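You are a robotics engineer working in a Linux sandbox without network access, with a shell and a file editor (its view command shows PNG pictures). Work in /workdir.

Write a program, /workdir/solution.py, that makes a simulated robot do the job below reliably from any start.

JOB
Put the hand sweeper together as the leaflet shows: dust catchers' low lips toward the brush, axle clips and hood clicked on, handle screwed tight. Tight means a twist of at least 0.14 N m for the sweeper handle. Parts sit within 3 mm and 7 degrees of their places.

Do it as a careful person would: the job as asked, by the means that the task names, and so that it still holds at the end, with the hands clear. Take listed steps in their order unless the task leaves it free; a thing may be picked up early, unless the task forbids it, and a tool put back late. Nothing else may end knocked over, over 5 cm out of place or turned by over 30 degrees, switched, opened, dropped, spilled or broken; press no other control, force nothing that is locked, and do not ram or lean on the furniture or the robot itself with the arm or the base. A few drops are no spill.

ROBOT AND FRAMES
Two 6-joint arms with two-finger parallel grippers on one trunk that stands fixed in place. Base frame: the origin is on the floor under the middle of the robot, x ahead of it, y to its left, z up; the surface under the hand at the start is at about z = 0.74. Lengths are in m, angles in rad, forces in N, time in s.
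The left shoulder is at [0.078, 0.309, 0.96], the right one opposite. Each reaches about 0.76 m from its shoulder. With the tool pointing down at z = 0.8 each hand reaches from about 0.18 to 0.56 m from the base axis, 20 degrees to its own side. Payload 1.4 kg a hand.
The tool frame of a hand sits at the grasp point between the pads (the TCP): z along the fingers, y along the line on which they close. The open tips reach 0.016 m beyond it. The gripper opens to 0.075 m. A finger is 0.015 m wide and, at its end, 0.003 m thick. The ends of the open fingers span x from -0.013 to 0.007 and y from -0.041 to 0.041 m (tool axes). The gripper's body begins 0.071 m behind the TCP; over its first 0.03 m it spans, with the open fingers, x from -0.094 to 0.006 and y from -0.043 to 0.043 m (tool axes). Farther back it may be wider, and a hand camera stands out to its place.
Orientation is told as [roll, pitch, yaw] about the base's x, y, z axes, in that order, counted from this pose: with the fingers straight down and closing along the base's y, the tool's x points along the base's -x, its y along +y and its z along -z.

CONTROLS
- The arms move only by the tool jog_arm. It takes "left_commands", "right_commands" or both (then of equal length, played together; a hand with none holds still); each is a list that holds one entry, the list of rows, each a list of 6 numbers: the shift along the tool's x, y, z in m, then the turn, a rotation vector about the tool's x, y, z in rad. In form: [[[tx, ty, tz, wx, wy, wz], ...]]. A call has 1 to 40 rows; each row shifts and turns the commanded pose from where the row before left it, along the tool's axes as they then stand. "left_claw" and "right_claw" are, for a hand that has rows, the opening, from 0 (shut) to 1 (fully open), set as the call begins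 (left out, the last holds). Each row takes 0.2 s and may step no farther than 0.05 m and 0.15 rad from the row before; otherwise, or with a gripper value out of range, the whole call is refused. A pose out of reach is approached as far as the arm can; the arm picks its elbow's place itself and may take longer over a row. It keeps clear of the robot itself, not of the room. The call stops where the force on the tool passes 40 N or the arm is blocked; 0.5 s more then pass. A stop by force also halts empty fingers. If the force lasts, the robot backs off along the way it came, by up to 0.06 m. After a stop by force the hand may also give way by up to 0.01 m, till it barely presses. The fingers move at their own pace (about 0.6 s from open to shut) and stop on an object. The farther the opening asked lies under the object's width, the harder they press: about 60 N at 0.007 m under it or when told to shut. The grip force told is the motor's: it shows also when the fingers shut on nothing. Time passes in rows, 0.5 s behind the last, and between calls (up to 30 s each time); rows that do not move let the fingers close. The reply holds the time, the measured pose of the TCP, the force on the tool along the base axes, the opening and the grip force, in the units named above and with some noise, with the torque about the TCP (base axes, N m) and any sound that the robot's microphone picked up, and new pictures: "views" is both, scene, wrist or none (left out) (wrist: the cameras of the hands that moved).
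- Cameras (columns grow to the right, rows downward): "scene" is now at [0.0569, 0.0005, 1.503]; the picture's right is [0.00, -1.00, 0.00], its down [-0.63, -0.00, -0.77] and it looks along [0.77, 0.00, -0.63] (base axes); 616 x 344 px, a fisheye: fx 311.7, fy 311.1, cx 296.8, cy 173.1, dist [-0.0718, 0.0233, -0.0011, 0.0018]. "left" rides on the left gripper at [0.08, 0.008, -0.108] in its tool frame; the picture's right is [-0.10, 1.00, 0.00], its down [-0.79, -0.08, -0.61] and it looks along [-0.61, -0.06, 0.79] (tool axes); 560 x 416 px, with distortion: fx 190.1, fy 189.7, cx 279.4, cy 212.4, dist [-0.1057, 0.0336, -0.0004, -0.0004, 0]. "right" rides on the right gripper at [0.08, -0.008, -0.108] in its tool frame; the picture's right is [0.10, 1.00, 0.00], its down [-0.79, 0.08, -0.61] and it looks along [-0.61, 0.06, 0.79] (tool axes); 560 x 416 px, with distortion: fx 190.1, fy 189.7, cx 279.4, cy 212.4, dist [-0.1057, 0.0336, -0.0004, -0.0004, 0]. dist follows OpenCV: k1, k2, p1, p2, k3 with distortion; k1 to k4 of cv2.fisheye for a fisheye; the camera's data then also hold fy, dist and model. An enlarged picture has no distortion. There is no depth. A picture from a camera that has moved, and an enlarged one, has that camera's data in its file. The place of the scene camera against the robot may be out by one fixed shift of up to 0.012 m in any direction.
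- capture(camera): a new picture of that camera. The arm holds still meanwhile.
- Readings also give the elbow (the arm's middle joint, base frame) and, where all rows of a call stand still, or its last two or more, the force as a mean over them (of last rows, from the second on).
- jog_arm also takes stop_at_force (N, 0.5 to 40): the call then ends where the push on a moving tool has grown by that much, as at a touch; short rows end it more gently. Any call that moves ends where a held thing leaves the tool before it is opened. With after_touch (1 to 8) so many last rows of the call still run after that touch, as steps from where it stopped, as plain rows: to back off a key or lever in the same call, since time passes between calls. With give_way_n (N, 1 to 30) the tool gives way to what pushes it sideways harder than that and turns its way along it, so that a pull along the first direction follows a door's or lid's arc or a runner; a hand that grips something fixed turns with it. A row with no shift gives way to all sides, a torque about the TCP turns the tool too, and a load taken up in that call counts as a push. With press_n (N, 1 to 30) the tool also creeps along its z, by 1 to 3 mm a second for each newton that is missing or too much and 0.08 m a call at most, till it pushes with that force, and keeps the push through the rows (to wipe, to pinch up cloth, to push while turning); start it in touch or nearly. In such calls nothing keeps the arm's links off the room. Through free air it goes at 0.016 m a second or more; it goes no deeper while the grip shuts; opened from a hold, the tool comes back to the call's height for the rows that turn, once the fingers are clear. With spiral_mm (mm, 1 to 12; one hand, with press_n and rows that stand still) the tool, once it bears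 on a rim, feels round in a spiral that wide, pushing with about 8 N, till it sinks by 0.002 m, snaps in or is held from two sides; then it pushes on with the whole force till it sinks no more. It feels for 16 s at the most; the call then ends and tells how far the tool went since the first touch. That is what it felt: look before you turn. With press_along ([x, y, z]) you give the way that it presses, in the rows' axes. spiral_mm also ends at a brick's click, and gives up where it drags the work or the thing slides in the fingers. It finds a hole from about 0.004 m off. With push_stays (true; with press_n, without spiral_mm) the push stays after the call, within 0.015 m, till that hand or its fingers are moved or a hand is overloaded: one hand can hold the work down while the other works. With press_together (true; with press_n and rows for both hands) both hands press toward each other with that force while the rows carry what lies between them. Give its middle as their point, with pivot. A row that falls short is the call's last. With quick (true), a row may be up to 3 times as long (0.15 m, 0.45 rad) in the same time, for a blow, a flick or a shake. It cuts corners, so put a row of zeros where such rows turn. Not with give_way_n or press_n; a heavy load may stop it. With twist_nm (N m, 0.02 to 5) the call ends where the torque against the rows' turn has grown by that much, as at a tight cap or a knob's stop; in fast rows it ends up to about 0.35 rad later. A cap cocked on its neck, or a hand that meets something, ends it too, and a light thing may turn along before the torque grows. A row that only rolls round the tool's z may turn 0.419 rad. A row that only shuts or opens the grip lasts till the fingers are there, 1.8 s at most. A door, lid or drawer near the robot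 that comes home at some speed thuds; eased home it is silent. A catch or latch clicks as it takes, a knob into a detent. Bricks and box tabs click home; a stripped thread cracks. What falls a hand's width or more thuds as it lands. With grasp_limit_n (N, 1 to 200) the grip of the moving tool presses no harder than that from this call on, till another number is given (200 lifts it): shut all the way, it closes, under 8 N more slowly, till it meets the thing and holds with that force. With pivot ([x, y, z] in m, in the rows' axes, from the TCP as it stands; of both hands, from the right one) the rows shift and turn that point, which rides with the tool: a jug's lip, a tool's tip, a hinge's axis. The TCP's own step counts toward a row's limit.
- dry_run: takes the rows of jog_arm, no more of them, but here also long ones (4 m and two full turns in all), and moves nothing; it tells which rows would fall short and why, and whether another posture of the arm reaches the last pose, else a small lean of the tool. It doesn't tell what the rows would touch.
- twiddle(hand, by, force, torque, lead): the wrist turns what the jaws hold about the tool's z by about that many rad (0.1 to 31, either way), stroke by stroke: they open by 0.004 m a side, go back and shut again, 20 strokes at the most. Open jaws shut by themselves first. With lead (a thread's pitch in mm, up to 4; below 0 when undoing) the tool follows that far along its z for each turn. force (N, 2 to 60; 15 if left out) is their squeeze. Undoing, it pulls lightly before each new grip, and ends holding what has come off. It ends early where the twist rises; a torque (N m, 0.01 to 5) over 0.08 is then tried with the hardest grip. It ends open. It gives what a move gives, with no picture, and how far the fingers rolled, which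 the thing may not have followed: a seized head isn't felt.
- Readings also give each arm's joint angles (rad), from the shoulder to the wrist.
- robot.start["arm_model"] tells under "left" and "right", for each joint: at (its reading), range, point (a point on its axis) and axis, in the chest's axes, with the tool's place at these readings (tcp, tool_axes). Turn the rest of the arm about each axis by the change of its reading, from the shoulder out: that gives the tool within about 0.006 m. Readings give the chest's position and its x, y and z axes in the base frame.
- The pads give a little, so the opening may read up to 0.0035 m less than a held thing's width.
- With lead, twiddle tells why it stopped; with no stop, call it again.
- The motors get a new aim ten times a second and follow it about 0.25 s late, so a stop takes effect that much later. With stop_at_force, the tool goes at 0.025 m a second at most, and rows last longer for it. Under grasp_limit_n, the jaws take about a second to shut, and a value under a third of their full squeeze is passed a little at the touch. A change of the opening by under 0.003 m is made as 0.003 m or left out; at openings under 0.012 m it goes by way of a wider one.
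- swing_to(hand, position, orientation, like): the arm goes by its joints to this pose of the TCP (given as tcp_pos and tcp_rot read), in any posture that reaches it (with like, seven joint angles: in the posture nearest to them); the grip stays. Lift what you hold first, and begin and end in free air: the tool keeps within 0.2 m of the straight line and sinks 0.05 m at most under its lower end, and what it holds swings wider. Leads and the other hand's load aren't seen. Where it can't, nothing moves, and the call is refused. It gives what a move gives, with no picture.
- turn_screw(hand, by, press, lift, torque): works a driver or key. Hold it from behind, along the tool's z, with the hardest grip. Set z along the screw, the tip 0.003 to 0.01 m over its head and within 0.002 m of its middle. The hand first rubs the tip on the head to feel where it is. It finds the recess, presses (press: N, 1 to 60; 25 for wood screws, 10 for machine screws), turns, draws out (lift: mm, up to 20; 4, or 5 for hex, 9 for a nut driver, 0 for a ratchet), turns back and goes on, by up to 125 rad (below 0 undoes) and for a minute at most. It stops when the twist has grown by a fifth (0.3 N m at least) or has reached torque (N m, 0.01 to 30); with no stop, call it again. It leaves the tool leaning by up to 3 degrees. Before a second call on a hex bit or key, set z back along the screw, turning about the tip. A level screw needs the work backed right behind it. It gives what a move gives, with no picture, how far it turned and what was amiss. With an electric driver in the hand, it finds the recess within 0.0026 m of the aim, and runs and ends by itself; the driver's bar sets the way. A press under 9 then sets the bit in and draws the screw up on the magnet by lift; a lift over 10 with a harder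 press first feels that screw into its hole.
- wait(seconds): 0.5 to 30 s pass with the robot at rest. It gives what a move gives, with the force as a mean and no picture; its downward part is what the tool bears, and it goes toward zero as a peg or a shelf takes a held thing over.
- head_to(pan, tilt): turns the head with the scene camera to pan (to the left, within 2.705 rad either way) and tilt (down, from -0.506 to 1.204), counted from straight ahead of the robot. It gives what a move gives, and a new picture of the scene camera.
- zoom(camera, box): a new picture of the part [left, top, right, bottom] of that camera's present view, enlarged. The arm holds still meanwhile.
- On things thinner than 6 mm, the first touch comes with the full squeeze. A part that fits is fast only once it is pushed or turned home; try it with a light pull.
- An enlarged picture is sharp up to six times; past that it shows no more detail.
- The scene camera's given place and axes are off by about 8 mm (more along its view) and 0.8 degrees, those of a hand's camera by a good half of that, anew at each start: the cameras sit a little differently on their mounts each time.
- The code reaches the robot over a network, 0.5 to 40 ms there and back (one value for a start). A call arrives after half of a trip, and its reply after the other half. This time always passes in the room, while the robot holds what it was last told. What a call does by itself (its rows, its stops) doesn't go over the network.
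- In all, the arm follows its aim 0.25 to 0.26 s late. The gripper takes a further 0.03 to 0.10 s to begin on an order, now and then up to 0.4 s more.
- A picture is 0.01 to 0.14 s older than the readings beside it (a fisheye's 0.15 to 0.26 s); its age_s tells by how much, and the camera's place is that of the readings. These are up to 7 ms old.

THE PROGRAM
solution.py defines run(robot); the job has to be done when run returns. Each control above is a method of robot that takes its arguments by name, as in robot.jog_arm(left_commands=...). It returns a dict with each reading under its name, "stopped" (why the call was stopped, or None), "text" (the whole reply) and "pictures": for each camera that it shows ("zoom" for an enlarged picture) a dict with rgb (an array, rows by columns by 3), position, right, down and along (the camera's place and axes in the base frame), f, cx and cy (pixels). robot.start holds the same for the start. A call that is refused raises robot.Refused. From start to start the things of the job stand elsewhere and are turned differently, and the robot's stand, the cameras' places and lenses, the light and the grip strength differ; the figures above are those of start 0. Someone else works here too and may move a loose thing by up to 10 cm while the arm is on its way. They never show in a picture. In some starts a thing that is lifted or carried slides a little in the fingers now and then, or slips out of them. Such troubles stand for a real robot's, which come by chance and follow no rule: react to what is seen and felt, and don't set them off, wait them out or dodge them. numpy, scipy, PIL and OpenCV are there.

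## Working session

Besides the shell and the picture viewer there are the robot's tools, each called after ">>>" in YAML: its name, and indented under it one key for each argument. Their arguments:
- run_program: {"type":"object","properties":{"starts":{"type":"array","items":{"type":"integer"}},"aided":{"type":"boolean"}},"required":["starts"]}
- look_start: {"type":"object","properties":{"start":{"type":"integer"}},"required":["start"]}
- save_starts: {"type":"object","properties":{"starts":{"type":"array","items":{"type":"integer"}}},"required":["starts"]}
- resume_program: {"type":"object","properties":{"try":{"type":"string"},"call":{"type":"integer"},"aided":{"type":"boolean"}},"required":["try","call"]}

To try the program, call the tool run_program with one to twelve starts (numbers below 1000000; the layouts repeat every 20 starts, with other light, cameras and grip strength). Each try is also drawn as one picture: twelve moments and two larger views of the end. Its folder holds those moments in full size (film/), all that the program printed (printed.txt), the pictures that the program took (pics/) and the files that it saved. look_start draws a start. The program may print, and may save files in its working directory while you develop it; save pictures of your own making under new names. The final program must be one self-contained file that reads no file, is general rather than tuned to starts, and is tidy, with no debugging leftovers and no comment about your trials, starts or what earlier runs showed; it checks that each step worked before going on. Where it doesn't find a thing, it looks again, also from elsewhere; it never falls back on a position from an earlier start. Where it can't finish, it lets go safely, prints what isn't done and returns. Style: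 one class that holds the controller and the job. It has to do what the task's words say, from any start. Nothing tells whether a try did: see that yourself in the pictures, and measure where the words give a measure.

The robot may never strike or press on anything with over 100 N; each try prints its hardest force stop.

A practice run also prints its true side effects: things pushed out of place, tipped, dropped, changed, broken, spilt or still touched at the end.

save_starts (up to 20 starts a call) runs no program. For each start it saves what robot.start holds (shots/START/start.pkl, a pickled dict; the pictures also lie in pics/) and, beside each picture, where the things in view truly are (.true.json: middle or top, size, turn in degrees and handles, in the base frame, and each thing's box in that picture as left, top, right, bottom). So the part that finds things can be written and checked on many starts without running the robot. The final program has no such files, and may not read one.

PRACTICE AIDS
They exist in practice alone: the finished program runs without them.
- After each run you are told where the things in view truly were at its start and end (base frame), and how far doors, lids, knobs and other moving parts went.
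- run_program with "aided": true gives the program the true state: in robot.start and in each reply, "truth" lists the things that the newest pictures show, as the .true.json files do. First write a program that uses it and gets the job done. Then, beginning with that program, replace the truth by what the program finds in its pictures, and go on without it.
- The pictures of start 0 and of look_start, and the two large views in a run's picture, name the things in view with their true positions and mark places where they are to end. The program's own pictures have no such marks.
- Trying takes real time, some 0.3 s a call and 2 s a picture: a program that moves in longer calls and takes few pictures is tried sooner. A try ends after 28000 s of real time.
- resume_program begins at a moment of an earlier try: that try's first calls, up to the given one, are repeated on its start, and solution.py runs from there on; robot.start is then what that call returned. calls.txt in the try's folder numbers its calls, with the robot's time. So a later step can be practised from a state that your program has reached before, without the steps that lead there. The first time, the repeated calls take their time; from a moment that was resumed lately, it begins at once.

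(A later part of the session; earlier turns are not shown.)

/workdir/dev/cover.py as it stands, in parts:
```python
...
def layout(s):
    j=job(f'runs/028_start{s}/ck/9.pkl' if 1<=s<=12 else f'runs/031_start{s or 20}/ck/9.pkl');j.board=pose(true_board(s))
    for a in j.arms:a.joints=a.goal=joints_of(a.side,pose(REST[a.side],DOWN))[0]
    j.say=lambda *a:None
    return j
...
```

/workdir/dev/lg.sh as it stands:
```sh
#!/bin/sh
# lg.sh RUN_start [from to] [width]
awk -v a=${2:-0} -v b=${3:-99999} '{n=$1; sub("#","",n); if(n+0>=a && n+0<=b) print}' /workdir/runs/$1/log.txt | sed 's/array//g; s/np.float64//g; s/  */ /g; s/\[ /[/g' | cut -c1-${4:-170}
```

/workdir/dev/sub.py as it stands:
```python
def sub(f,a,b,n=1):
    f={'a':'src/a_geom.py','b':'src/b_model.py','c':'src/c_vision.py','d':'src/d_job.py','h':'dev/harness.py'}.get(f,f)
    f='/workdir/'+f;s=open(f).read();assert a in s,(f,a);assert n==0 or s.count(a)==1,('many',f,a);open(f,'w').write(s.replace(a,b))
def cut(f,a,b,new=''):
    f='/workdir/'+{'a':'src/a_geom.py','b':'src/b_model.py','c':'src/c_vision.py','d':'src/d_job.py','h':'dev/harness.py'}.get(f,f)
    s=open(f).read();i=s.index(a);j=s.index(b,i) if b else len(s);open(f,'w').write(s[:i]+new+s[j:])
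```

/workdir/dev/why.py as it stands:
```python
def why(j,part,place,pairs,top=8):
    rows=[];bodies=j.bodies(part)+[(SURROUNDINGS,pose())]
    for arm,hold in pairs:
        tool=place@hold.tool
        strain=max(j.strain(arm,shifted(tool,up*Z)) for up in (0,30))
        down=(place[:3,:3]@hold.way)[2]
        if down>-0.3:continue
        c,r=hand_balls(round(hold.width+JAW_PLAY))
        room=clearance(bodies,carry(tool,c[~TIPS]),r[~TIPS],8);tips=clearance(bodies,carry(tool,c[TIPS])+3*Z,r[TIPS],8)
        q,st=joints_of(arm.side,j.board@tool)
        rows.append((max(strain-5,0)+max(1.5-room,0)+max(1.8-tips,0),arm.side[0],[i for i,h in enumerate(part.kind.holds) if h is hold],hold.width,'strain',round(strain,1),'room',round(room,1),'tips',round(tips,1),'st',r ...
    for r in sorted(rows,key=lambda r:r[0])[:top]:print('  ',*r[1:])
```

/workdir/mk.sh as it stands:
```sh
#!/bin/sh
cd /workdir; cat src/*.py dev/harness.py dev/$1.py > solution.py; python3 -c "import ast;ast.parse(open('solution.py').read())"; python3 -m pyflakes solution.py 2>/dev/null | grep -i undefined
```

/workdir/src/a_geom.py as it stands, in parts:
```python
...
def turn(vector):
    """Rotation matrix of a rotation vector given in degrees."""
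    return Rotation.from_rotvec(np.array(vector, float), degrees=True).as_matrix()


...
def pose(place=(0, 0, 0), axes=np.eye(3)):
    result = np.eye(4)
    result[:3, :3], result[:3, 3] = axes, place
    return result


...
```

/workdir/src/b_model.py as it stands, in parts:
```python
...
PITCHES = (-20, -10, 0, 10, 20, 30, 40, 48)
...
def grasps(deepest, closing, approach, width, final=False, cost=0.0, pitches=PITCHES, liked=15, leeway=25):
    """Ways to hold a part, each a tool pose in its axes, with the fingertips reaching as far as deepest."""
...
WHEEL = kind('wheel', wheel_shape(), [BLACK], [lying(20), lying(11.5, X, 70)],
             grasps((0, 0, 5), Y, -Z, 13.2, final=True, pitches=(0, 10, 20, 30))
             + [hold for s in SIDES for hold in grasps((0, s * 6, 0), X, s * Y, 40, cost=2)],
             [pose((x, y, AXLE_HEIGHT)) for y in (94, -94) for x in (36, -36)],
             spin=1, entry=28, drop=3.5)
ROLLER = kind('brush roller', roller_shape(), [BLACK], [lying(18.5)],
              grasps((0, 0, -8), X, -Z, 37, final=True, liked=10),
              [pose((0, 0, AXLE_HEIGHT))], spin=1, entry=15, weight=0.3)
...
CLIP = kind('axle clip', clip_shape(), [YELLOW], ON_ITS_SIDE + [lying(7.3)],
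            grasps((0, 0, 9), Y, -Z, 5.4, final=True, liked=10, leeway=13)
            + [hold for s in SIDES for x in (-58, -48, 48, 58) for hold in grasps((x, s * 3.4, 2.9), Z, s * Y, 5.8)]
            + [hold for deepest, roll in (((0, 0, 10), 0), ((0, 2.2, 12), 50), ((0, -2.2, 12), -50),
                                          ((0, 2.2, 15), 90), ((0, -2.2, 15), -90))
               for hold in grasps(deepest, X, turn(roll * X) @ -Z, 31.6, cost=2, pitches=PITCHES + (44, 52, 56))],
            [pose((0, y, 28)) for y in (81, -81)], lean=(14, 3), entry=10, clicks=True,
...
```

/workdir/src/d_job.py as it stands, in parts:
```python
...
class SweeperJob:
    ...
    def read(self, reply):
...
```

View /workdir/runs/036_start12/pics/000_scene.png

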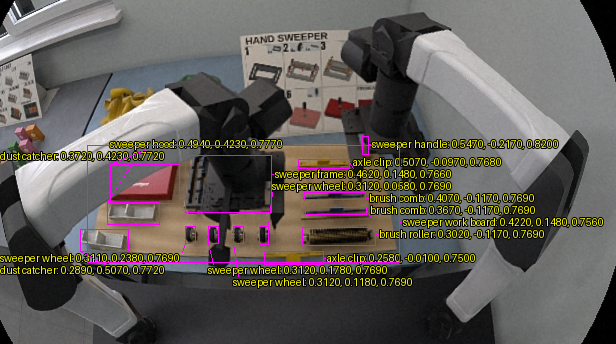

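```bash
cd /workdir; ls shots/12 shots/12/* | head -20; python3 - <<'E'
import json,glob
f=sorted(glob.glob('/workdir/shots/12/**/*scene*.true.json',recursive=True))
d=json.load(open(f[0]))
for t in (d if isinstance(d,list) else d.get('things',d)):
    print(str(t)[:260])
E
dev/lg.sh 033_start32 185 196 200; dev/lg.sh 028_start12 0 9 300 | grep spotted
```

```text
shots/12/start.pkl

shots/12:
pics
start.pkl

shots/12/pics:
000_left.json
000_left.png
000_left.true.json
000_right.json
000_right.png
000_right.true.json
000_scene.json
000_scene.png
000_scene.true.json
{'name': 'brush roller', 'centre': [0.302, -0.117, 0.769], 'size': [0.037, 0.037, 0.169], 'yaw': 0.0, 'tilt': 90, 'foot_top_z': [0.748, 0.791], 'box': [302, 227, 375, 245]}
{'name': 'sweeper wheel', 'centre': [0.311, 0.238, 0.769], 'size': [0.04, 0.04, 0.024], 'yaw': 0.0, 'tilt': 90, 'foot_top_z': [0.747, 0.792], 'box': [185, 226, 195, 243]}
{'name': 'sweeper wheel', 'centre': [0.312, 0.178, 0.769], 'size': [0.04, 0.04, 0.024], 'yaw': 0.0, 'tilt': 90, 'foot_top_z': [0.747, 0.792], 'box': [208, 226, 218, 243]}
{'name': 'sweeper wheel', 'centre': [0.312, 0.118, 0.769], 'size': [0.04, 0.04, 0.024], 'yaw': 0.0, 'tilt': 90, 'foot_top_z': [0.747, 0.792], 'box': [233, 226, 243, 243]}
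{'name': 'sweeper wheel', 'centre': [0.312, 0.058, 0.769], 'size': [0.04, 0.04, 0.024], 'yaw': 0.0, 'tilt': 90, 'foot_top_z': [0.747, 0.792], 'box': [259, 226, 268, 244]}
{'name': 'brush comb', 'centre': [0.367, -0.117, 0.769], 'size': [0.151, 0.003, 0.036], 'yaw': -90.0, 'tilt': 0, 'foot_top_z': [0.751, 0.787], 'box': [305, 207, 366, 214]}
{'name': 'brush comb', 'centre': [0.407, -0.117, 0.769], 'size': [0.151, 0.003, 0.036], 'yaw': -90.0, 'tilt': 0, 'foot_top_z': [0.751, 0.787], 'box': [304, 192, 365, 199]}
{'name': 'dust catcher', 'centre': [0.289, 0.507, 0.772], 'size': [0.15, 0.041, 0.046], 'yaw': -92.0, 'tilt': 0, 'foot_top_z': [0.749, 0.795], 'box': [80, 229, 128, 251]}
{'name': 'dust catcher', 'centre': [0.372, 0.423, 0.772], 'size': [0.15, 0.041, 0.046], 'yaw': -90.0, 'tilt': 0, 'foot_top_z': [0.749, 0.795], 'box': [107, 202, 159, 224]}
{'name': 'axle clip', 'centre': [0.258, -0.01, 0.75], 'size': [0.01, 0.136, 0.028], 'yaw': -180.0, 'tilt': 124, 'foot_top_z': [0.738, 0.762], 'box': [264, 251, 323, 264]}
{'name': 'axle clip', 'centre': [0.507, -0.097, 0.768], 'size': [0.01, 0.136, 0.028], 'yaw': 0.0, 'tilt': 0, 'foot_top_z': [0.754, 0.782], 'box': [298, 159, 349, 168]}
{'name': 'sweeper hood', 'centre': [0.494, 0.423, 0.777], 'size': [0.227, 0.159, 0.056], 'yaw': -90.0, 'tilt': 0, 'foot_top_z': [0.749, 0.805], 'box': [110, 164, 179, 203]}
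{'name': 'sweeper handle', 'centre': [0.547, -0.217, 0.82], 'size': [0.027, 0.027, 0.134], 'yaw': -90.0, 'tilt': 0, 'foot_top_z': [0.753, 0.887], 'box': [362, 136, 368, 154]}
{'name': 'sweeper work board', 'centre': [0.422, 0.148, 0.756], 'size': [0.82, 0.32, 0.032], 'yaw': -90.0, 'tilt': 0, 'foot_top_z': [0.74, 0.771], 'box': [87, 145, 399, 262]}
{'name': 'sweeper frame', 'centre': [0.462, 0.148, 0.766], 'size': [0.22, 0.152, 0.034], 'yaw': -90.0, 'tilt': 0, 'foot_top_z': [0.749, 0.783], 'box': [185, 155, 271, 212]}
#185 t279 look left [(0.9, 782)] at [33.58 81.4 78.25] surprise [-0.6 0.39 -0.27 -0. -0.04 -0.1 ]
#185 t279 seat axle clip [(0.96, 173), (0.91, 205)]
#185 t279 == checkpoint axle clip
#185 t279 plan axle clip (21.8, 'right', 'lay', ([-80., -144., 3., 0., 0., 0.])) cpu 2.7
#185 t279 PICK right axle clip [-152.29 -158.39 -1.17 -86.39 1.54 89.63] tool [2.23 46.37 -178.76]
 #187 jog_arm TEXT ['stops so far: 1']
 #187 jog_arm {'stopped': "stopped in row 23 (right hand): the arm was blocked (arm near the robot's body); the commanded pose is now the measured one", 'right hand out of reach, approached as far as 
#187 t292 SETBACK the right arm stopped: stopped in row 23 (right hand): the arm was blocked (arm near the robot's body); the commanded pose is now the measured one
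#187 t292 == checkpoint recover
 #188 jog_arm TEXT ['stops so far: 1']
 #188 jog_arm {'stops so far': 1}
 #189 jog_arm TEXT ['stops so far: 1']
 #189 jog_arm {'stops so far': 1}
 #190 swing_to TEXT ['stops so far: 1']
 #190 swing_to {'stops so far': 1}
#190 t299 plan axle clip (21.8, 'right', 'lay', ([-80., -144., 3., 0., 0., 0.])) cpu 2.7
#190 t299 PICK right axle clip [-152.29 -158.39 -1.17 -86.39 1.54 89.63] tool [2.23 46.37 -178.76]
 #191 jog_arm TEXT ['stops so far: 1']
 #191 jog_arm {'right hand out of reach, approached as far as the arm can': "row 23 (row 23: the arm would meet the robot's body; short by 0.009 m and 0.07 rad)", 'stops so far': 1}
#191 t307 SETBACK the right arm stopped: row 23 (row 23: the arm would meet the robot's body; short by 0.009 m and 0.07 rad)
#191 t307 == checkpoint recover
 #192 jog_arm TEXT ['stops so far: 1']
 #192 jog_arm {'stops so far': 1}
 #193 jog_arm TEXT ['stops so far: 1']
 #193 jog_arm {'stops so far': 1}
 #194 swing_to TEXT ['stops so far: 1']
 #194 swing_to {'stops so far': 1}
#194 t314 plan axle clip (21.8, 'right', 'lay', ([-80., -144., 3., 0., 0., 0.])) cpu 2.8
#194 t314 PICK right axle clip [-152.29 -158.39 -1.17 -86.39 1.54 89.63] tool [2.23 46.37 -178.76]
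 #195 jog_arm TEXT ['stops so far: 1']
 #195 jog_arm {'right hand out of reach, approached as far as the arm can': "row 23 (row 23: the arm would meet the robot's body; short by 0.01 m and 0.07 rad)", 'stops so far': 1}
#195 t322 SETBACK the right arm stopped: row 23 (row 23: the arm would meet the robot's body; short by 0.01 m and 0.07 rad)
#195 t322 == checkpoint recover
 #196 jog_arm TEXT ['stops so far: 1']
 #196 jog_arm {'stops so far': 1}
#5 t7 spotted [('hood', ([72.03, 275.35, 0.26, -0.21, 0.44, 179.97])), ('dust catcher', ([-132.89, 359.71, -0.02, 0.17, 0.01, -2.33])), ('dust catcher', ([-49.83, 275.56, -0.03, 0.15, -0.05, 0.01])), ('axle clip', ([85.77, -245.6 , 7.32, -0.01, 0. , 90.03])), ('axle clip', ([-154.27, -158.27, 3.97, 
```

```bash
cd /workdir; cat /tmp/c0.txt | tail -2 | cut -c1-330; grep -n "clip\|SETB" runs/028_start12/log.txt | sed 's/array//g; s/  */ /g; s/\[ /[/g' | cut -c1-190 | sed -n 1,60p | tail -32
cat > /tmp/t.py <<'E'
import sys;sys.argv=['x','lib']
exec(open('/workdir/dev/cover.py').read())
j=layout(12)
for p in j.parts:
    if p.kind in (WHEEL,ROLLER):p.pose=None
p=[p for p in j.parts if p.kind is CLIP and p.pose[0,3]<-100][0]
why(j,p,p.pose,[(a,h) for a in j.arms for h in CLIP.holds if h.width>30],8)
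print()
for z in (15,17,19,21):
  for roll in (110,125,-110,-125):
    hs=grasps((0,np.sign(roll)*2.2,z), X, turn(roll * X) @ -Z, 31.6, cost=2, pitches=(-30,)+PITCHES)
    print(z,roll);why(j,p,p.pose,[(a,h) for a in j.arms for h in hs],2)
E
python3 /tmp/t.py
```

```text
16 whee l13.2(0) | whee l13.2(0) | whee l13.2(2) | whee l13.2(0) | roll l37(1) | clip r5.8(10)>l5.4 | clip r5.8(12)>l5.4 | catc l29.4(13) | catc l4.6(0) | comb l31.6(6) | comb r31.6(3) | hood l28(13) | hand r26.8(0) 3s
18 whee l13.2(1) | whee l13.2(0) | whee l13.2(2) | whee l13.2(1) | roll l37(1) | clip r31.6(17) lay l5.4(1) | clip PULLr(34,[ 52.  -0. -68.],[-45.   0.   0.]) r31.6(32)>l5.4 | catc l29.4(18) lay l4.6(2) | catc l4.6(0) | comb l31.6(3) | comb l31.6(6) | hood l28(10) | hand r26.8(1) 19s
1:#5 t7 spotted [('hood', ([72.03, 275.35, 0.26, -0.21, 0.44, 179.97])), ('dust catcher', ([-132.89, 359.71, -0.02, 0.17, 0.01, -2.33])), ('dust catcher', ([-49.83, 275.56, -0.03, 0.15, -0.0
62:#72 t98 SETBACK the fingers do not get down to the wheel
76:#84 t115 SETBACK the fingers do not get down to the wheel
90:#96 t133 SETBACK the fingers do not get down to the wheel
104:#108 t150 SETBACK the fingers do not get down to the wheel
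118:#120 t168 SETBACK the fingers do not get down to the wheel
   l [228] 31.6 strain 10.4 room 5.8 tips 3.7 st 355 [-1.   0.7  1.6  1.  -0.2 -2.2]
   r [228] 31.6 strain 10.5 room 5.8 tips 3.7 st 348 [1.  0.6 1.7 1.  0.2 2.2]
   l [230] 31.6 strain 11.5 room 5.1 tips 3.7 st 366 [-1.   0.7  1.6  1.1 -0.3 -2.2]
   r [230] 31.6 strain 11.6 room 5.1 tips 3.7 st 358 [1.  0.7 1.6 1.1 0.3 2.2]
   r [229] 31.6 strain 11.8 room 6.4 tips 3.5 st 338 [1.  0.6 1.7 0.9 0.2 2.1]
   l [229] 31.6 strain 11.8 room 6.4 tips 3.5 st 346 [-1.   0.6  1.7  0.9 -0.2 -2.1]
   l [231] 31.6 strain 12.7 room 4.4 tips 3.9 st 376 [-0.9  0.7  1.5  1.1 -0.3 -2.2]
   r [231] 31.6 strain 12.8 room 4.4 tips 3.9 st 369 [0.9 0.7 1.6 1.2 0.3 2.2]

15 110
   l [] 31.6 strain 0 room 4.8 tips 1.5 st 387 [-0.9  0.8  1.4  1.  -0.1  0.9]
   r [] 31.6 strain 0 room 4.8 tips 1.5 st 379 [ 0.8  0.8  1.5  1.   0.1 -0.9]
15 125
   l [] 31.6 strain 0 room 1.2 tips 0.0 st 402 [-0.8  0.8  1.4  1.1 -0.2  0.8]
   r [] 31.6 strain 0 room 1.2 tips 0.0 st 394 [ 0.8  0.8  1.4  1.1  0.1 -0.8]
15 -110
15 -125
17 110
   l [] 31.6 strain 0 room 1.5 tips 1.2 st 413 [-0.8  0.9  1.3  1.1 -0.2  0.8]
   r [] 31.6 strain 0 room 1.5 tips 1.2 st 405 [ 0.8  0.9  1.3  1.2  0.2 -0.8]
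17 125
   l [] 31.6 strain 4.7 room 3.8 tips -0.0 st 374 [-0.9  0.7  1.5  0.9 -0.   0.9]
   r [] 31.6 strain 4.7 room 3.8 tips -0.0 st 366 [ 0.9  0.7  1.6  0.9  0.  -0.9]
17 -110
17 -125
19 110
   l [] 31.6 strain 0.7 room 2.6 tips 2.0 st 385 [-0.9  0.8  1.5  1.  -0.1  0.9]
   r [] 31.6 strain 0.7 room 2.6 tips 2.0 st 377 [ 0.9  0.8  1.5  1.   0.1 -0.9]
19 125
   l [] 31.6 strain 0 room 1.0 tips 0.7 st 400 [-0.8  0.8  1.4  1.1 -0.2  0.8]
   r [] 31.6 strain 0 room 1.0 tips 0.7 st 392 [ 0.8  0.8  1.4  1.1  0.1 -0.8]
19 -110
19 -125
21 110
   l [] 31.6 strain 1.4 room 1.5 tips 1.7 st 384 [-0.9  0.8  1.5  1.  -0.1  0.9]
   r [] 31.6 strain 1.4 room 1.5 tips 1.7 st 376 [ 0.9  0.8  1.5  1.   0.1 -0.9]
21 125
   r [] 31.6 strain 6.0 room 1.6 tips 0.7 st 364 [ 0.9  0.7  1.6  0.9  0.  -0.9]
   l [] 31.6 strain 6.0 room 1.6 tips 0.7 st 371 [-0.9  0.7  1.5  0.9 -0.   0.9]
21 -110
21 -125
```

```bash
cd /workdir; cat > /tmp/ed.py <<'E'
exec(open('/workdir/dev/sub.py').read())
sub('b','''            + [hold for deepest, roll in (((0, 0, 10), 0), ((0, 2.2, 12), 50), ((0, -2.2, 12), -50),
                                          ((0, 2.2, 15), 90), ((0, -2.2, 15), -90))
               for hold in grasps(deepest, X, turn(roll * X) @ -Z, 31.6, cost=2, pitches=PITCHES + (44, 52, 56))],''',
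'''            + [hold for roll, z in ((0, 10), (50, 12), (-50, 12), (90, 15), (-90, 15), (110, 19), (-110, 19))
               for hold in grasps((0, 2.2 * np.sign(roll), z), X, turn(roll * X) @ -Z, 31.6, cost=2 + (z > 15),
                                  pitches=PITCHES + (44, 52, 56))],''')
E
python3 /tmp/ed.py; ./mk.sh t1; python3 dev/cover.py "[12,2,8,14,15]" "[CLIP]" | cut -c1-300
```

```text
12 clip r31.6(23)>l5.4 | clip r5.4(9) 0s
2 clip l31.6(17) lay l5.4(1) | clip PULLr(34,[-35. -30.  74.],[-30.   0.   0.]) r31.6(31) lay r5.8(12)>l5.4 15s
8 clip r31.6(32) lay l5.4(0) | clip PULLr(34,[ 45.   0. -59.],[-15. -42.   0.]) PULLl(33,[  35.    0. -119.],[-45.   0.   0.]) r5.8(18)>l5.4 14s
14 clip r31.6(14)>l5.4 | clip l31.6(18) lay l5.4(1) 14s
15 clip r5.8(9)>l5.4 | clip r5.8(13)>l5.4 1s
```

>>> run_program:
  starts: [21,22,23,24,25,26,27,31,32,35,37,38]

```text
start 21: the program ran to its end; ended at 1056 s after 573 calls; force stops 0; side effects: none; picture: runs/037_start21/film.png
truly, at the start (base frame, m): brush roller middle [0.352, -0.117, 0.769], turned 0.0 degrees; sweeper wheel middle [0.362, 0.238, 0.769], turned 0.0 degrees; sweeper wheel middle [0.362, 0.178, 0.769], turned 0.0 degrees; sweeper wheel middle [0.362, 0.118, 0.769], turned 0.0 degrees; sweeper wheel middle [0.362, 0.058, 0.769], turned 0.0 degrees; brush comb middle [0.417, -0.117, 0.769], turned -90.0 degrees; brush comb middle [0.457, -0.117, 0.769], turned -90.0 degrees; dust catcher middle [0.321, 0.41, 0.772], turned -112.0 degrees; dust catcher middle [0.422, 0.423, 0.772], turned -90.0 degrees; axle clip middle [0.507, -0.097, 0.768], turned 0.0 degrees; axle clip middle [0.557, -0.097, 0.768], turned 0.0 degrees; sweeper hood middle [0.544, 0.423, 0.777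], turned -90.0 degrees; sweeper handle middle [0.597, -0.217, 0.82], turned -90.0 degrees; sweeper work board middle [0.472, 0.148, 0.756], turned -90.0 degrees; sweeper frame middle [0.512, 0.148, 0.766], turned -90.0 degrees
truly, at the end (base frame, m): dust catcher middle [0.46, 0.149, 0.776], turned -90.0 degrees; dust catcher middle [0.562, 0.15, 0.776], turned 90.0 degrees; sweeper hood middle [0.511, 0.149, 0.799], turned -90.0 degrees; sweeper handle middle [0.511, 0.149, 0.883], turned -30.0 degrees
The sweeper is put together.

start 22: the program ran to its end; ended at 1093 s after 754 calls; force stops 0; side effects: none; picture: runs/037_start22/film.png
truly, at the start (base frame, m): brush roller middle [0.402, -0.117, 0.769], turned 0.0 degrees; sweeper wheel middle [0.411, 0.238, 0.769], turned 0.0 degrees; sweeper wheel middle [0.412, 0.178, 0.769], turned 0.0 degrees; sweeper wheel middle [0.412, 0.118, 0.769], turned 0.0 degrees; sweeper wheel middle [0.412, 0.058, 0.769], turned 0.0 degrees; brush comb middle [0.467, -0.117, 0.769], turned -90.0 degrees; brush comb middle [0.507, -0.117, 0.769], turned -90.0 degrees; dust catcher middle [0.4, 0.423, 0.772], turned -90.0 degrees; dust catcher middle [0.472, 0.423, 0.772], turned -90.0 degrees; axle clip middle [0.566, -0.064, 0.759], turned -24.0 degrees; axle clip middle [0.661, -0.092, 0.753], turned -168.0 degrees; sweeper hood middle [0.594, 0.423, 0.777], turned -90.0 degrees; sweeper handle middle [0.647, -0.217, 0.82], turned -90.0 degrees; sweeper work board middle [0.522, 0.148, 0.756], turned -90.0 degrees; sweeper frame middle [0.562, 0.148, 0.766], turned -90.0 degrees
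truly, at the end (base frame, m): brush roller middle [0.562, 0.148, 0.77], turned 0.0 degrees; sweeper wheel middle [0.598, 0.242, 0.77], turned 0.0 degrees; sweeper wheel middle [0.526, 0.241, 0.77], turned 0.0 degrees; sweeper wheel middle [0.526, 0.054, 0.77], turned 0.0 degrees; sweeper wheel middle [0.598, 0.055, 0.77], turned 0.0 degrees; dust catcher middle [0.613, 0.147, 0.776], turned 90.0 degrees; dust catcher middle [0.511, 0.147, 0.776], turned -90.0 degrees; axle clip middle [0.562, 0.229, 0.788], turned -90.0 degrees; axle clip middle [0.562, 0.067, 0.788], turned 90.0 degrees; sweeper hood middle [0.562, 0.148, 0.799], turned -90.0 degrees; sweeper handle middle [0.648, -0.217, 0.82], turned -85.0 degrees; hand sweeper leaflet middle [0.85, -0.159, 0.873], turned -81.0 degrees; sweeper work board middle [0.522, 0.148, 0.756], turned -90.0 degrees; sweeper frame middle [0.562, 0.148, 0.766], turned -90.0 degrees
gave up

start 23: the program ran to its end; ended at 780 s after 519 calls; force stops 0; side effects: none; picture: runs/037_start23/film.png
truly, at the start (base frame, m): brush roller middle [0.302, -0.117, 0.769], turned 0.0 degrees; sweeper wheel middle [0.312, 0.238, 0.769], turned 0.0 degrees; sweeper wheel middle [0.312, 0.178, 0.769], turned 0.0 degrees; sweeper wheel middle [0.312, 0.118, 0.769], turned 0.0 degrees; sweeper wheel middle [0.312, 0.058, 0.769], turned 0.0 degrees; brush comb middle [0.367, -0.117, 0.769], turned -90.0 degrees; brush comb middle [0.407, -0.117, 0.769], turned -90.0 degrees; dust catcher middle [0.3, 0.423, 0.772], turned -90.0 degrees; dust catcher middle [0.372, 0.423, 0.772], turned -90.0 degrees; axle clip middle [0.565, 0.071, 0.753], turned 176.0 degrees; axle clip middle [0.557, -0.122, 0.753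], turned 26.0 degrees; sweeper hood middle [0.494, 0.423, 0.777], turned -90.0 degrees; sweeper handle middle [0.547, -0.217, 0.82], turned -90.0 degrees; sweeper work board middle [0.422, 0.148, 0.756], turned -90.0 degrees; sweeper frame middle [0.462, 0.148, 0.766], turned -90.0 degrees
truly, at the end (base frame, m): dust catcher middle [0.513, 0.15, 0.776], turned 90.0 degrees; dust catcher middle [0.412, 0.149, 0.776], turned -90.0 degrees; sweeper hood middle [0.462, 0.149, 0.799], turned -90.0 degrees; sweeper handle middle [0.462, 0.149, 0.883], turned -46.0 degrees
The sweeper is put together.

start 24: the program ran to its end; ended at 757 s after 485 calls; force stops 0; side effects: none; picture: runs/037_start24/film.png
truly, at the start (base frame, m): brush roller middle [0.352, -0.117, 0.769], turned 0.0 degrees; sweeper wheel middle [0.362, 0.238, 0.769], turned 0.0 degrees; sweeper wheel middle [0.362, 0.178, 0.769], turned 0.0 degrees; sweeper wheel middle [0.362, 0.118, 0.769], turned 0.0 degrees; sweeper wheel middle [0.362, 0.058, 0.769], turned 0.0 degrees; brush comb middle [0.417, -0.117, 0.769], turned -90.0 degrees; brush comb middle [0.457, -0.117, 0.769], turned -90.0 degrees; dust catcher middle [0.356, 0.359, 0.772], turned 96.0 degrees; dust catcher middle [0.418, 0.453, 0.772], turned 89.0 degrees; axle clip middle [0.35, -0.004, 0.753], turned 91.0 degrees; axle clip middle [0.587, -0.123, 0.753], turned 25.0 degrees; sweeper hood middle [0.544, 0.423, 0.777], turned -90.0 degrees; sweeper handle middle [0.597, -0.217, 0.82], turned -90.0 degrees; sweeper work board middle [0.472, 0.148, 0.756], turned -90.0 degrees; sweeper frame middle [0.512, 0.148, 0.766], turned -90.0 degrees
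truly, at the end (base frame, m): sweeper wheel middle [0.549, 0.242, 0.77], turned 1.0 degrees; sweeper wheel middle [0.476, 0.241, 0.77], turned 180.0 degrees; dust catcher middle [0.461, 0.148, 0.776], turned -91.0 degrees; sweeper hood middle [0.512, 0.148, 0.799], turned -90.0 degrees; sweeper handle middle [0.512, 0.148, 0.883], turned -32.0 degrees
The sweeper is put together.

start 25: the program ran to its end; ended at 751 s after 480 calls; force stops 0; side effects: none; picture: runs/037_start25/film.png
truly, at the start (base frame, m): brush roller middle [0.352, -0.117, 0.769], turned 0.0 degrees; sweeper wheel middle [0.361, 0.238, 0.769], turned 0.0 degrees; sweeper wheel middle [0.362, 0.178, 0.769], turned 0.0 degrees; sweeper wheel middle [0.362, 0.118, 0.769], turned 0.0 degrees; sweeper wheel middle [0.362, 0.058, 0.769], turned 0.0 degrees; brush comb middle [0.417, -0.117, 0.769], turned -90.0 degrees; brush comb middle [0.457, -0.117, 0.769], turned -90.0 degrees; dust catcher middle [0.324, 0.412, 0.772], turned 116.0 degrees; dust catcher middle [0.422, 0.423, 0.772], turned -90.0 degrees; axle clip middle [0.535, -0.104, 0.753], turned -131.0 degrees; axle clip middle [0.445, -0.002, 0.753], turned 95.0 degrees; sweeper hood middle [0.544, 0.423, 0.777], turned -90.0 degrees; sweeper handle middle [0.597, -0.217, 0.82], turned -90.0 degrees; sweeper work board middle [0.472, 0.148, 0.756], turned -90.0 degrees; sweeper frame middle [0.512, 0.148, 0.766], turned -90.0 degrees
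truly, at the end (base frame, m): brush roller middle [0.511, 0.149, 0.77], turned 0.0 degrees; sweeper wheel middle [0.547, 0.242, 0.77], turned 0.0 degrees; sweeper wheel middle [0.475, 0.243, 0.77], turned 0.0 degrees; sweeper wheel middle [0.547, 0.055, 0.77], turned 0.0 degrees; dust catcher middle [0.562, 0.149, 0.776], turned 90.0 degrees; dust catcher middle [0.461, 0.148, 0.776], turned -90.0 degrees; axle clip middle [0.511, 0.068, 0.788], turned -90.0 degrees; axle clip middle [0.511, 0.23, 0.788], turned -90.0 degrees; sweeper hood middle [0.511, 0.149, 0.799], turned -90.0 degrees; sweeper handle middle [0.511, 0.149, 0.883], turned -29.0 degrees
The sweeper is put together.

start 26: the program ran to its end; ended at 1132 s after 899 calls; force stops 0; side effects: none; picture: runs/037_start26/film.png
truly, at the start (base frame, m): brush roller middle [0.352, -0.117, 0.769], turned 0.0 degrees; sweeper wheel middle [0.361, 0.238, 0.769], turned 0.0 degrees; sweeper wheel middle [0.362, 0.178, 0.769], turned 0.0 degrees; sweeper wheel middle [0.362, 0.118, 0.769], turned 0.0 degrees; sweeper wheel middle [0.362, 0.058, 0.769], turned 0.0 degrees; brush comb middle [0.417, -0.117, 0.769], turned -90.0 degrees; brush comb middle [0.457, -0.117, 0.769], turned -90.0 degrees; dust catcher middle [0.338, 0.497, 0.772], turned -100.0 degrees; dust catcher middle [0.422, 0.423, 0.772], turned -90.0 degrees; axle clip middle [0.507, -0.097, 0.768], turned 0.0 degrees; axle clip middle [0.59, -0.037, 0.754], turned -137.0 degrees; sweeper hood middle [0.544, 0.423, 0.777], turned -90.0 degrees; sweeper handle middle [0.597, -0.217, 0.82], turned -90.0 degrees; sweeper work board middle [0.472, 0.148, 0.756], turned -90.0 degrees; sweeper frame middle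 [0.512, 0.148, 0.766], turned -90.0 degrees
truly, at the end (base frame, m): brush roller middle [0.512, 0.148, 0.77], turned 0.0 degrees; sweeper wheel middle [0.548, 0.241, 0.77], turned -1.0 degrees; sweeper wheel middle [0.475, 0.241, 0.77], turned 0.0 degrees; sweeper wheel middle [0.548, 0.054, 0.77], turned 0.0 degrees; sweeper wheel middle [0.476, 0.054, 0.77], turned 0.0 degrees; brush comb middle [0.401, 0.153, 0.75], turned -99.0 degrees; brush comb middle [0.537, 0.148, 0.783], turned -90.0 degrees; dust catcher middle [0.563, 0.149, 0.776], turned 90.0 degrees; dust catcher middle [0.462, 0.148, 0.776], turned -90.0 degrees; axle clip middle [0.512, 0.229, 0.788], turned 90.0 degrees; axle clip middle [0.512, 0.067, 0.788], turned 90.0 degrees; sweeper hood middle [0.544, 0.423, 0.777], turned -90.0 degrees; sweeper handle middle [0.597, -0.217, 0.82], turned -90.0 degrees; sweeper work board middle [0.472, 0.148, 0.756], turned -90.0 degrees; sweeper frame middle [0.512, 0.148, 0.766], turned -90.0 degrees; staff t-shirt middle [0.768, 0.255, 0.786], its own corners (two of the hem, then the upper outer ends) [[0.671, 0.296, 0.742], [0.702, 0.279, 0.741], [0.671, 0.215, 0.771], [0.673, 0.229, 0.744]], the middle of its top edge [0.827, 0.233, 0.819], 12% lying open
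solution.py:515: RuntimeWarning: overflow encountered in square
  flat = flat * (1 + k[0] * r2 + k[1] * r2 ** 2 + k[4] * r2 ** 3) + mixed
solution.py:515: RuntimeWarning: overflow encountered in power
  flat = flat * (1 + k[0] * r2 + k[1] * r2 ** 2 + k[4] * r2 ** 3) + mixed
solution.py:515: RuntimeWarning: invalid value encountered in multiply
  flat = flat * (1 + k[0] * r2 + k[1] * r2 ** 2 + k[4] * r2 ** 3) + mixed
solution.py:508: RuntimeWarning: overflow encountered in square
  r2, k = (flat ** 2).sum(-1, keepdims=True), view.dist
solution.py:514: RuntimeWarning: overflow encountered in multiply
  mixed = 2 * flat[..., :1] * flat[..., 1:] * [k[2], k[3]] + (r2 + 2 * flat ** 2) * [k[3], k[2]]
solution.py:514: RuntimeWarning: overflow encountered in square
  mixed = 2 * flat[..., :1] * flat[..., 1:] * [k[2], k[3]] + (r2 + 2 * flat ** 2) * [k[3], k[2]]
solution.py:515: RuntimeWarning: invalid value encountered in add
  flat = flat * (1 + k[0] * r2 + k[1] * r2 ** 2 + k[4] * r2 ** 3) + mixed
gave up

start 27: the program ran to its end; ended at 792 s after 519 calls; force stops 0; side effects: none; picture: runs/037_start27/film.png
truly, at the start (base frame, m): brush roller middle [0.352, -0.167, 0.769], turned 0.0 degrees; sweeper wheel middle [0.362, 0.188, 0.769], turned 0.0 degrees; sweeper wheel middle [0.362, 0.128, 0.769], turned 0.0 degrees; sweeper wheel middle [0.362, 0.068, 0.769], turned 0.0 degrees; sweeper wheel middle [0.362, 0.008, 0.769], turned 0.0 degrees; brush comb middle [0.417, -0.167, 0.769], turned -90.0 degrees; brush comb middle [0.457, -0.167, 0.769], turned -90.0 degrees; dust catcher middle [0.332, 0.329, 0.772], turned -103.0 degrees; dust catcher middle [0.422, 0.373, 0.772], turned -90.0 degrees; axle clip middle [0.507, -0.147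, 0.768], turned 0.0 degrees; axle clip middle [0.582, -0.153, 0.753], turned 46.0 degrees; sweeper hood middle [0.544, 0.373, 0.777], turned -90.0 degrees; sweeper handle middle [0.597, -0.267, 0.82], turned -90.0 degrees; sweeper work board middle [0.472, 0.098, 0.756], turned -90.0 degrees; sweeper frame middle [0.512, 0.098, 0.766], turned -90.0 degrees
truly, at the end (base frame, m): dust catcher middle [0.563, 0.098, 0.776], turned 90.0 degrees; dust catcher middle [0.462, 0.098, 0.776], turned -90.0 degrees; sweeper hood middle [0.512, 0.098, 0.799], turned -90.0 degrees; sweeper handle middle [0.512, 0.098, 0.883], turned -49.0 degrees
The sweeper is put together.

start 31: the program ran to its end; ended at 823 s after 531 calls; force stops 0; side effects: none; picture: runs/037_start31/film.png
truly, at the start (base frame, m): brush roller middle [0.352, -0.167, 0.769], turned 0.0 degrees; sweeper wheel middle [0.362, 0.188, 0.769], turned 0.0 degrees; sweeper wheel middle [0.362, 0.128, 0.769], turned 0.0 degrees; sweeper wheel middle [0.362, 0.068, 0.769], turned 0.0 degrees; sweeper wheel middle [0.362, 0.008, 0.769], turned 0.0 degrees; brush comb middle [0.417, -0.167, 0.769], turned -90.0 degrees; brush comb middle [0.457, -0.167, 0.769], turned -90.0 degrees; dust catcher middle [0.35, 0.373, 0.772], turned -90.0 degrees; dust catcher middle [0.422, 0.373, 0.772], turned -90.0 degrees; axle clip middle [0.507, -0.147, 0.768], turned 0.0 degrees; axle clip middle [0.548, -0.049, 0.753], turned -97.0 degrees; sweeper hood middle [0.547, 0.443, 0.777], turned 94.0 degrees; sweeper handle middle [0.597, -0.267, 0.82], turned -90.0 degrees; sweeper work board middle [0.472, 0.098, 0.756], turned -90.0 degrees
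truly, at the end (base frame, m): brush roller middle [0.513, 0.097, 0.77], turned 0.0 degrees; sweeper wheel middle [0.549, 0.191, 0.77], turned 0.0 degrees; brush comb middle [0.538, 0.097, 0.783], turned -90.0 degrees; dust catcher middle [0.562, 0.097, 0.776], turned 90.0 degrees; axle clip middle [0.513, 0.179, 0.788], turned 90.0 degrees; sweeper hood middle [0.512, 0.098, 0.799], turned 90.0 degrees; sweeper handle middle [0.512, 0.098, 0.883], turned -61.0 degrees
The sweeper is put together.

start 32: the program ran to its end; ended at 966 s after 676 calls; force stops 0; side effects: none; picture: runs/037_start32/film.png
truly, at the start (base frame, m): brush roller middle [0.302, -0.117, 0.769], turned 0.0 degrees; sweeper wheel middle [0.311, 0.238, 0.769], turned 0.0 degrees; sweeper wheel middle [0.312, 0.178, 0.769], turned 0.0 degrees; sweeper wheel middle [0.312, 0.118, 0.769], turned 0.0 degrees; sweeper wheel middle [0.312, 0.058, 0.769], turned 0.0 degrees; brush comb middle [0.367, -0.117, 0.769], turned -90.0 degrees; brush comb middle [0.407, -0.117, 0.769], turned -90.0 degrees; dust catcher middle [0.289, 0.507, 0.772], turned -92.0 degrees; dust catcher middle [0.372, 0.423, 0.772], turned -90.0 degrees; axle clip middle [0.258, -0.01, 0.75], turned -180.0 degrees; axle clip middle [0.507, -0.097, 0.768], turned 0.0 degrees; sweeper hood middle [0.494, 0.423, 0.777], turned -90.0 degrees; sweeper handle middle [0.547, -0.217, 0.82], turned -90.0 degrees; sweeper work board middle [0.422, 0.148, 0.756], turned -90.0 degrees; sweeper frame middle [0.462, 0.148, 0.766], turned -90.0 degrees; hand sweeper leaflet middle [0.72, -0.101, 0.873], turned -85.0 degrees
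truly, at the end (base frame, m): dust catcher middle [0.512, 0.149, 0.776], turned 90.0 degrees; dust catcher middle [0.411, 0.149, 0.776], turned -90.0 degrees; sweeper hood middle [0.462, 0.149, 0.799], turned -90.0 degrees; sweeper handle middle [0.462, 0.149, 0.883], turned -46.0 degrees
The sweeper is put together.

start 35: the program ran to its end; ended at 787 s after 555 calls; force stops 0; side effects: none; picture: runs/037_start35/film.png
truly, at the start (base frame, m): brush roller middle [0.302, -0.167, 0.769], turned 0.0 degrees; sweeper wheel middle [0.312, 0.188, 0.769], turned 0.0 degrees; sweeper wheel middle [0.312, 0.128, 0.769], turned 0.0 degrees; sweeper wheel middle [0.312, 0.068, 0.769], turned 0.0 degrees; sweeper wheel middle [0.312, 0.008, 0.769], turned 0.0 degrees; brush comb middle [0.367, -0.167, 0.769], turned -90.0 degrees; brush comb middle [0.407, -0.167, 0.769], turned -90.0 degrees; dust catcher middle [0.256, 0.306, 0.771], turned -84.0 degrees; dust catcher middle [0.372, 0.373, 0.772], turned -90.0 degrees; axle clip middle [0.569, -0.132, 0.753], turned 175.0 degrees; axle clip middle [0.484, -0.105, 0.757], turned -176.0 degrees; sweeper hood middle [0.494, 0.373, 0.777], turned -90.0 degrees; sweeper handle middle [0.547, -0.267, 0.82], turned -90.0 degrees; sweeper work board middle [0.422, 0.098, 0.756], turned -90.0 degrees; sweeper frame middle [0.462, 0.098, 0.766], turned -90.0 degrees
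truly, at the end (base frame, m): brush roller middle [0.465, 0.096, 0.77], turned 0.0 degrees; sweeper wheel middle [0.502, 0.19, 0.77], turned -1.0 degrees; sweeper wheel middle [0.429, 0.191, 0.77], turned 0.0 degrees; sweeper wheel middle [0.501, 0.004, 0.77], turned 0.0 degrees; sweeper wheel middle [0.43, 0.003, 0.77], turned 0.0 degrees; brush comb middle [0.335, 0.262, 0.75], turned -29.0 degrees; brush comb middle [0.49, 0.096, 0.783], turned -90.0 degrees; dust catcher middle [0.414, 0.096, 0.776], turned -90.0 degrees; dust catcher middle [0.517, 0.096, 0.776], turned 90.0 degrees; axle clip middle [0.466, 0.015, 0.788], turned -90.0 degrees; axle clip middle [0.465, 0.177, 0.788], turned -90.0 degrees; sweeper hood middle [0.496, 0.372, 0.777], turned -90.0 degrees; sweeper handle middle [0.552, -0.268, 0.82], turned -90.0 degrees; sweeper work board middle [0.425, 0.097, 0.756], turned -90.0 degrees; sweeper frame middle [0.465, 0.096, 0.766], turned -90.0 degrees; staff t-shirt middle [0.719, 0.204, 0.786], its own corners (two of the hem, then the upper outer ends) [[0.621, 0.246, 0.742], [0.652, 0.228, 0.741], [0.621, 0.165, 0.771], [0.623, 0.178, 0.744]], the middle of its top edge [0.777, 0.183, 0.819], 12% lying open
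gave up

start 37: the program ran to its end; ended at 819 s after 532 calls; force stops 0; side effects: none; picture: runs/037_start37/film.png
truly, at the start (base frame, m): brush roller middle [0.302, -0.117, 0.769], turned 0.0 degrees; sweeper wheel middle [0.312, 0.238, 0.769], turned 0.0 degrees; sweeper wheel middle [0.312, 0.178, 0.769], turned 0.0 degrees; sweeper wheel middle [0.312, 0.118, 0.769], turned 0.0 degrees; sweeper wheel middle [0.312, 0.058, 0.769], turned 0.0 degrees; brush comb middle [0.367, -0.117, 0.769], turned -90.0 degrees; brush comb middle [0.407, -0.117, 0.769], turned -90.0 degrees; dust catcher middle [0.255, 0.5, 0.771], turned -105.0 degrees; dust catcher middle [0.372, 0.423, 0.772], turned -90.0 degrees; axle clip middle [0.48, -0.13, 0.753], turned 31.0 degrees; axle clip middle [0.507, -0.097, 0.768], turned 0.0 degrees; sweeper hood middle [0.494, 0.423, 0.777], turned -90.0 degrees; sweeper handle middle [0.547, -0.217, 0.82], turned -90.0 degrees; sweeper work board middle [0.422, 0.148, 0.756], turned -90.0 degrees; sweeper frame middle [0.462, 0.148, 0.766], turned -90.0 degrees; hand sweeper leaflet middle [0.745, -0.132, 0.873], turned -86.0 degrees
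truly, at the end (base frame, m): dust catcher middle [0.412, 0.148, 0.776], turned -90.0 degrees; dust catcher middle [0.514, 0.149, 0.776], turned 90.0 degrees; sweeper hood middle [0.462, 0.149, 0.799], turned -90.0 degrees; sweeper handle middle [0.462, 0.149, 0.883], turned -45.0 degrees
The sweeper is put together.

start 38: the program ran to its end; ended at 447 s after 290 calls; force stops 0; side effects: none; picture: runs/037_start38/film.png
truly, at the start (base frame, m): brush roller middle [0.402, -0.117, 0.769], turned 0.0 degrees; sweeper wheel middle [0.411, 0.238, 0.769], turned 0.0 degrees; sweeper wheel middle [0.412, 0.178, 0.769], turned 0.0 degrees; sweeper wheel middle [0.412, 0.118, 0.769], turned 0.0 degrees; sweeper wheel middle [0.412, 0.058, 0.769], turned 0.0 degrees; brush comb middle [0.467, -0.117, 0.769], turned -90.0 degrees; brush comb middle [0.507, -0.117, 0.769], turned -90.0 degrees; dust catcher middle [0.374, 0.493, 0.772], turned -108.0 degrees; dust catcher middle [0.472, 0.423, 0.772], turned -90.0 degrees; axle clip middle [0.684, -0.043, 0.752], turned 8.0 degrees; axle clip middle [0.607, -0.097, 0.768], turned 0.0 degrees; sweeper hood middle [0.594, 0.423, 0.777], turned -90.0 degrees; sweeper handle middle [0.647, -0.217, 0.82], turned -90.0 degrees; sweeper work board middle [0.522, 0.148, 0.756], turned -90.0 degrees; sweeper frame middle [0.562, 0.148, 0.766], turned -90.0 degrees
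truly, at the end (base frame, m): brush roller middle [0.562, 0.148, 0.77], turned 0.0 degrees; sweeper wheel middle [0.525, 0.242, 0.77], turned 0.0 degrees; sweeper wheel middle [0.526, 0.054, 0.77], turned 0.0 degrees; sweeper wheel middle [0.598, 0.055, 0.77], turned 0.0 degrees; brush comb middle [0.467, -0.117, 0.769], turned -90.0 degrees; brush comb middle [0.507, -0.117, 0.769], turned -90.0 degrees; dust catcher middle [0.374, 0.493, 0.772], turned -108.0 degrees; dust catcher middle [0.472, 0.423, 0.772], turned -90.0 degrees; axle clip middle [0.695, -0.032, 0.749], turned 0.0 degrees; axle clip middle [0.561, 0.229, 0.788], turned 90.0 degrees; sweeper hood middle [0.594, 0.423, 0.777], turned -90.0 degrees; sweeper handle middle [0.647, -0.217, 0.82], turned -88.0 degrees; hand sweeper leaflet middle [0.872, -0.117, 0.873], turned -74.0 degrees; sweeper frame middle [0.561, 0.148, 0.766], turned -90.0 degrees; sweeper work board middle [0.522, 0.148, 0.756], turned -90.0 degrees; staff t-shirt middle [0.818, 0.255, 0.786], its own corners (two of the hem, then the upper outer ends) [[0.721, 0.296, 0.742], [0.752, 0.279, 0.741], [0.721, 0.215, 0.771], [0.723, 0.229, 0.744]], the middle of its top edge [0.877, 0.233, 0.819], 12% lying open
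gave up
```

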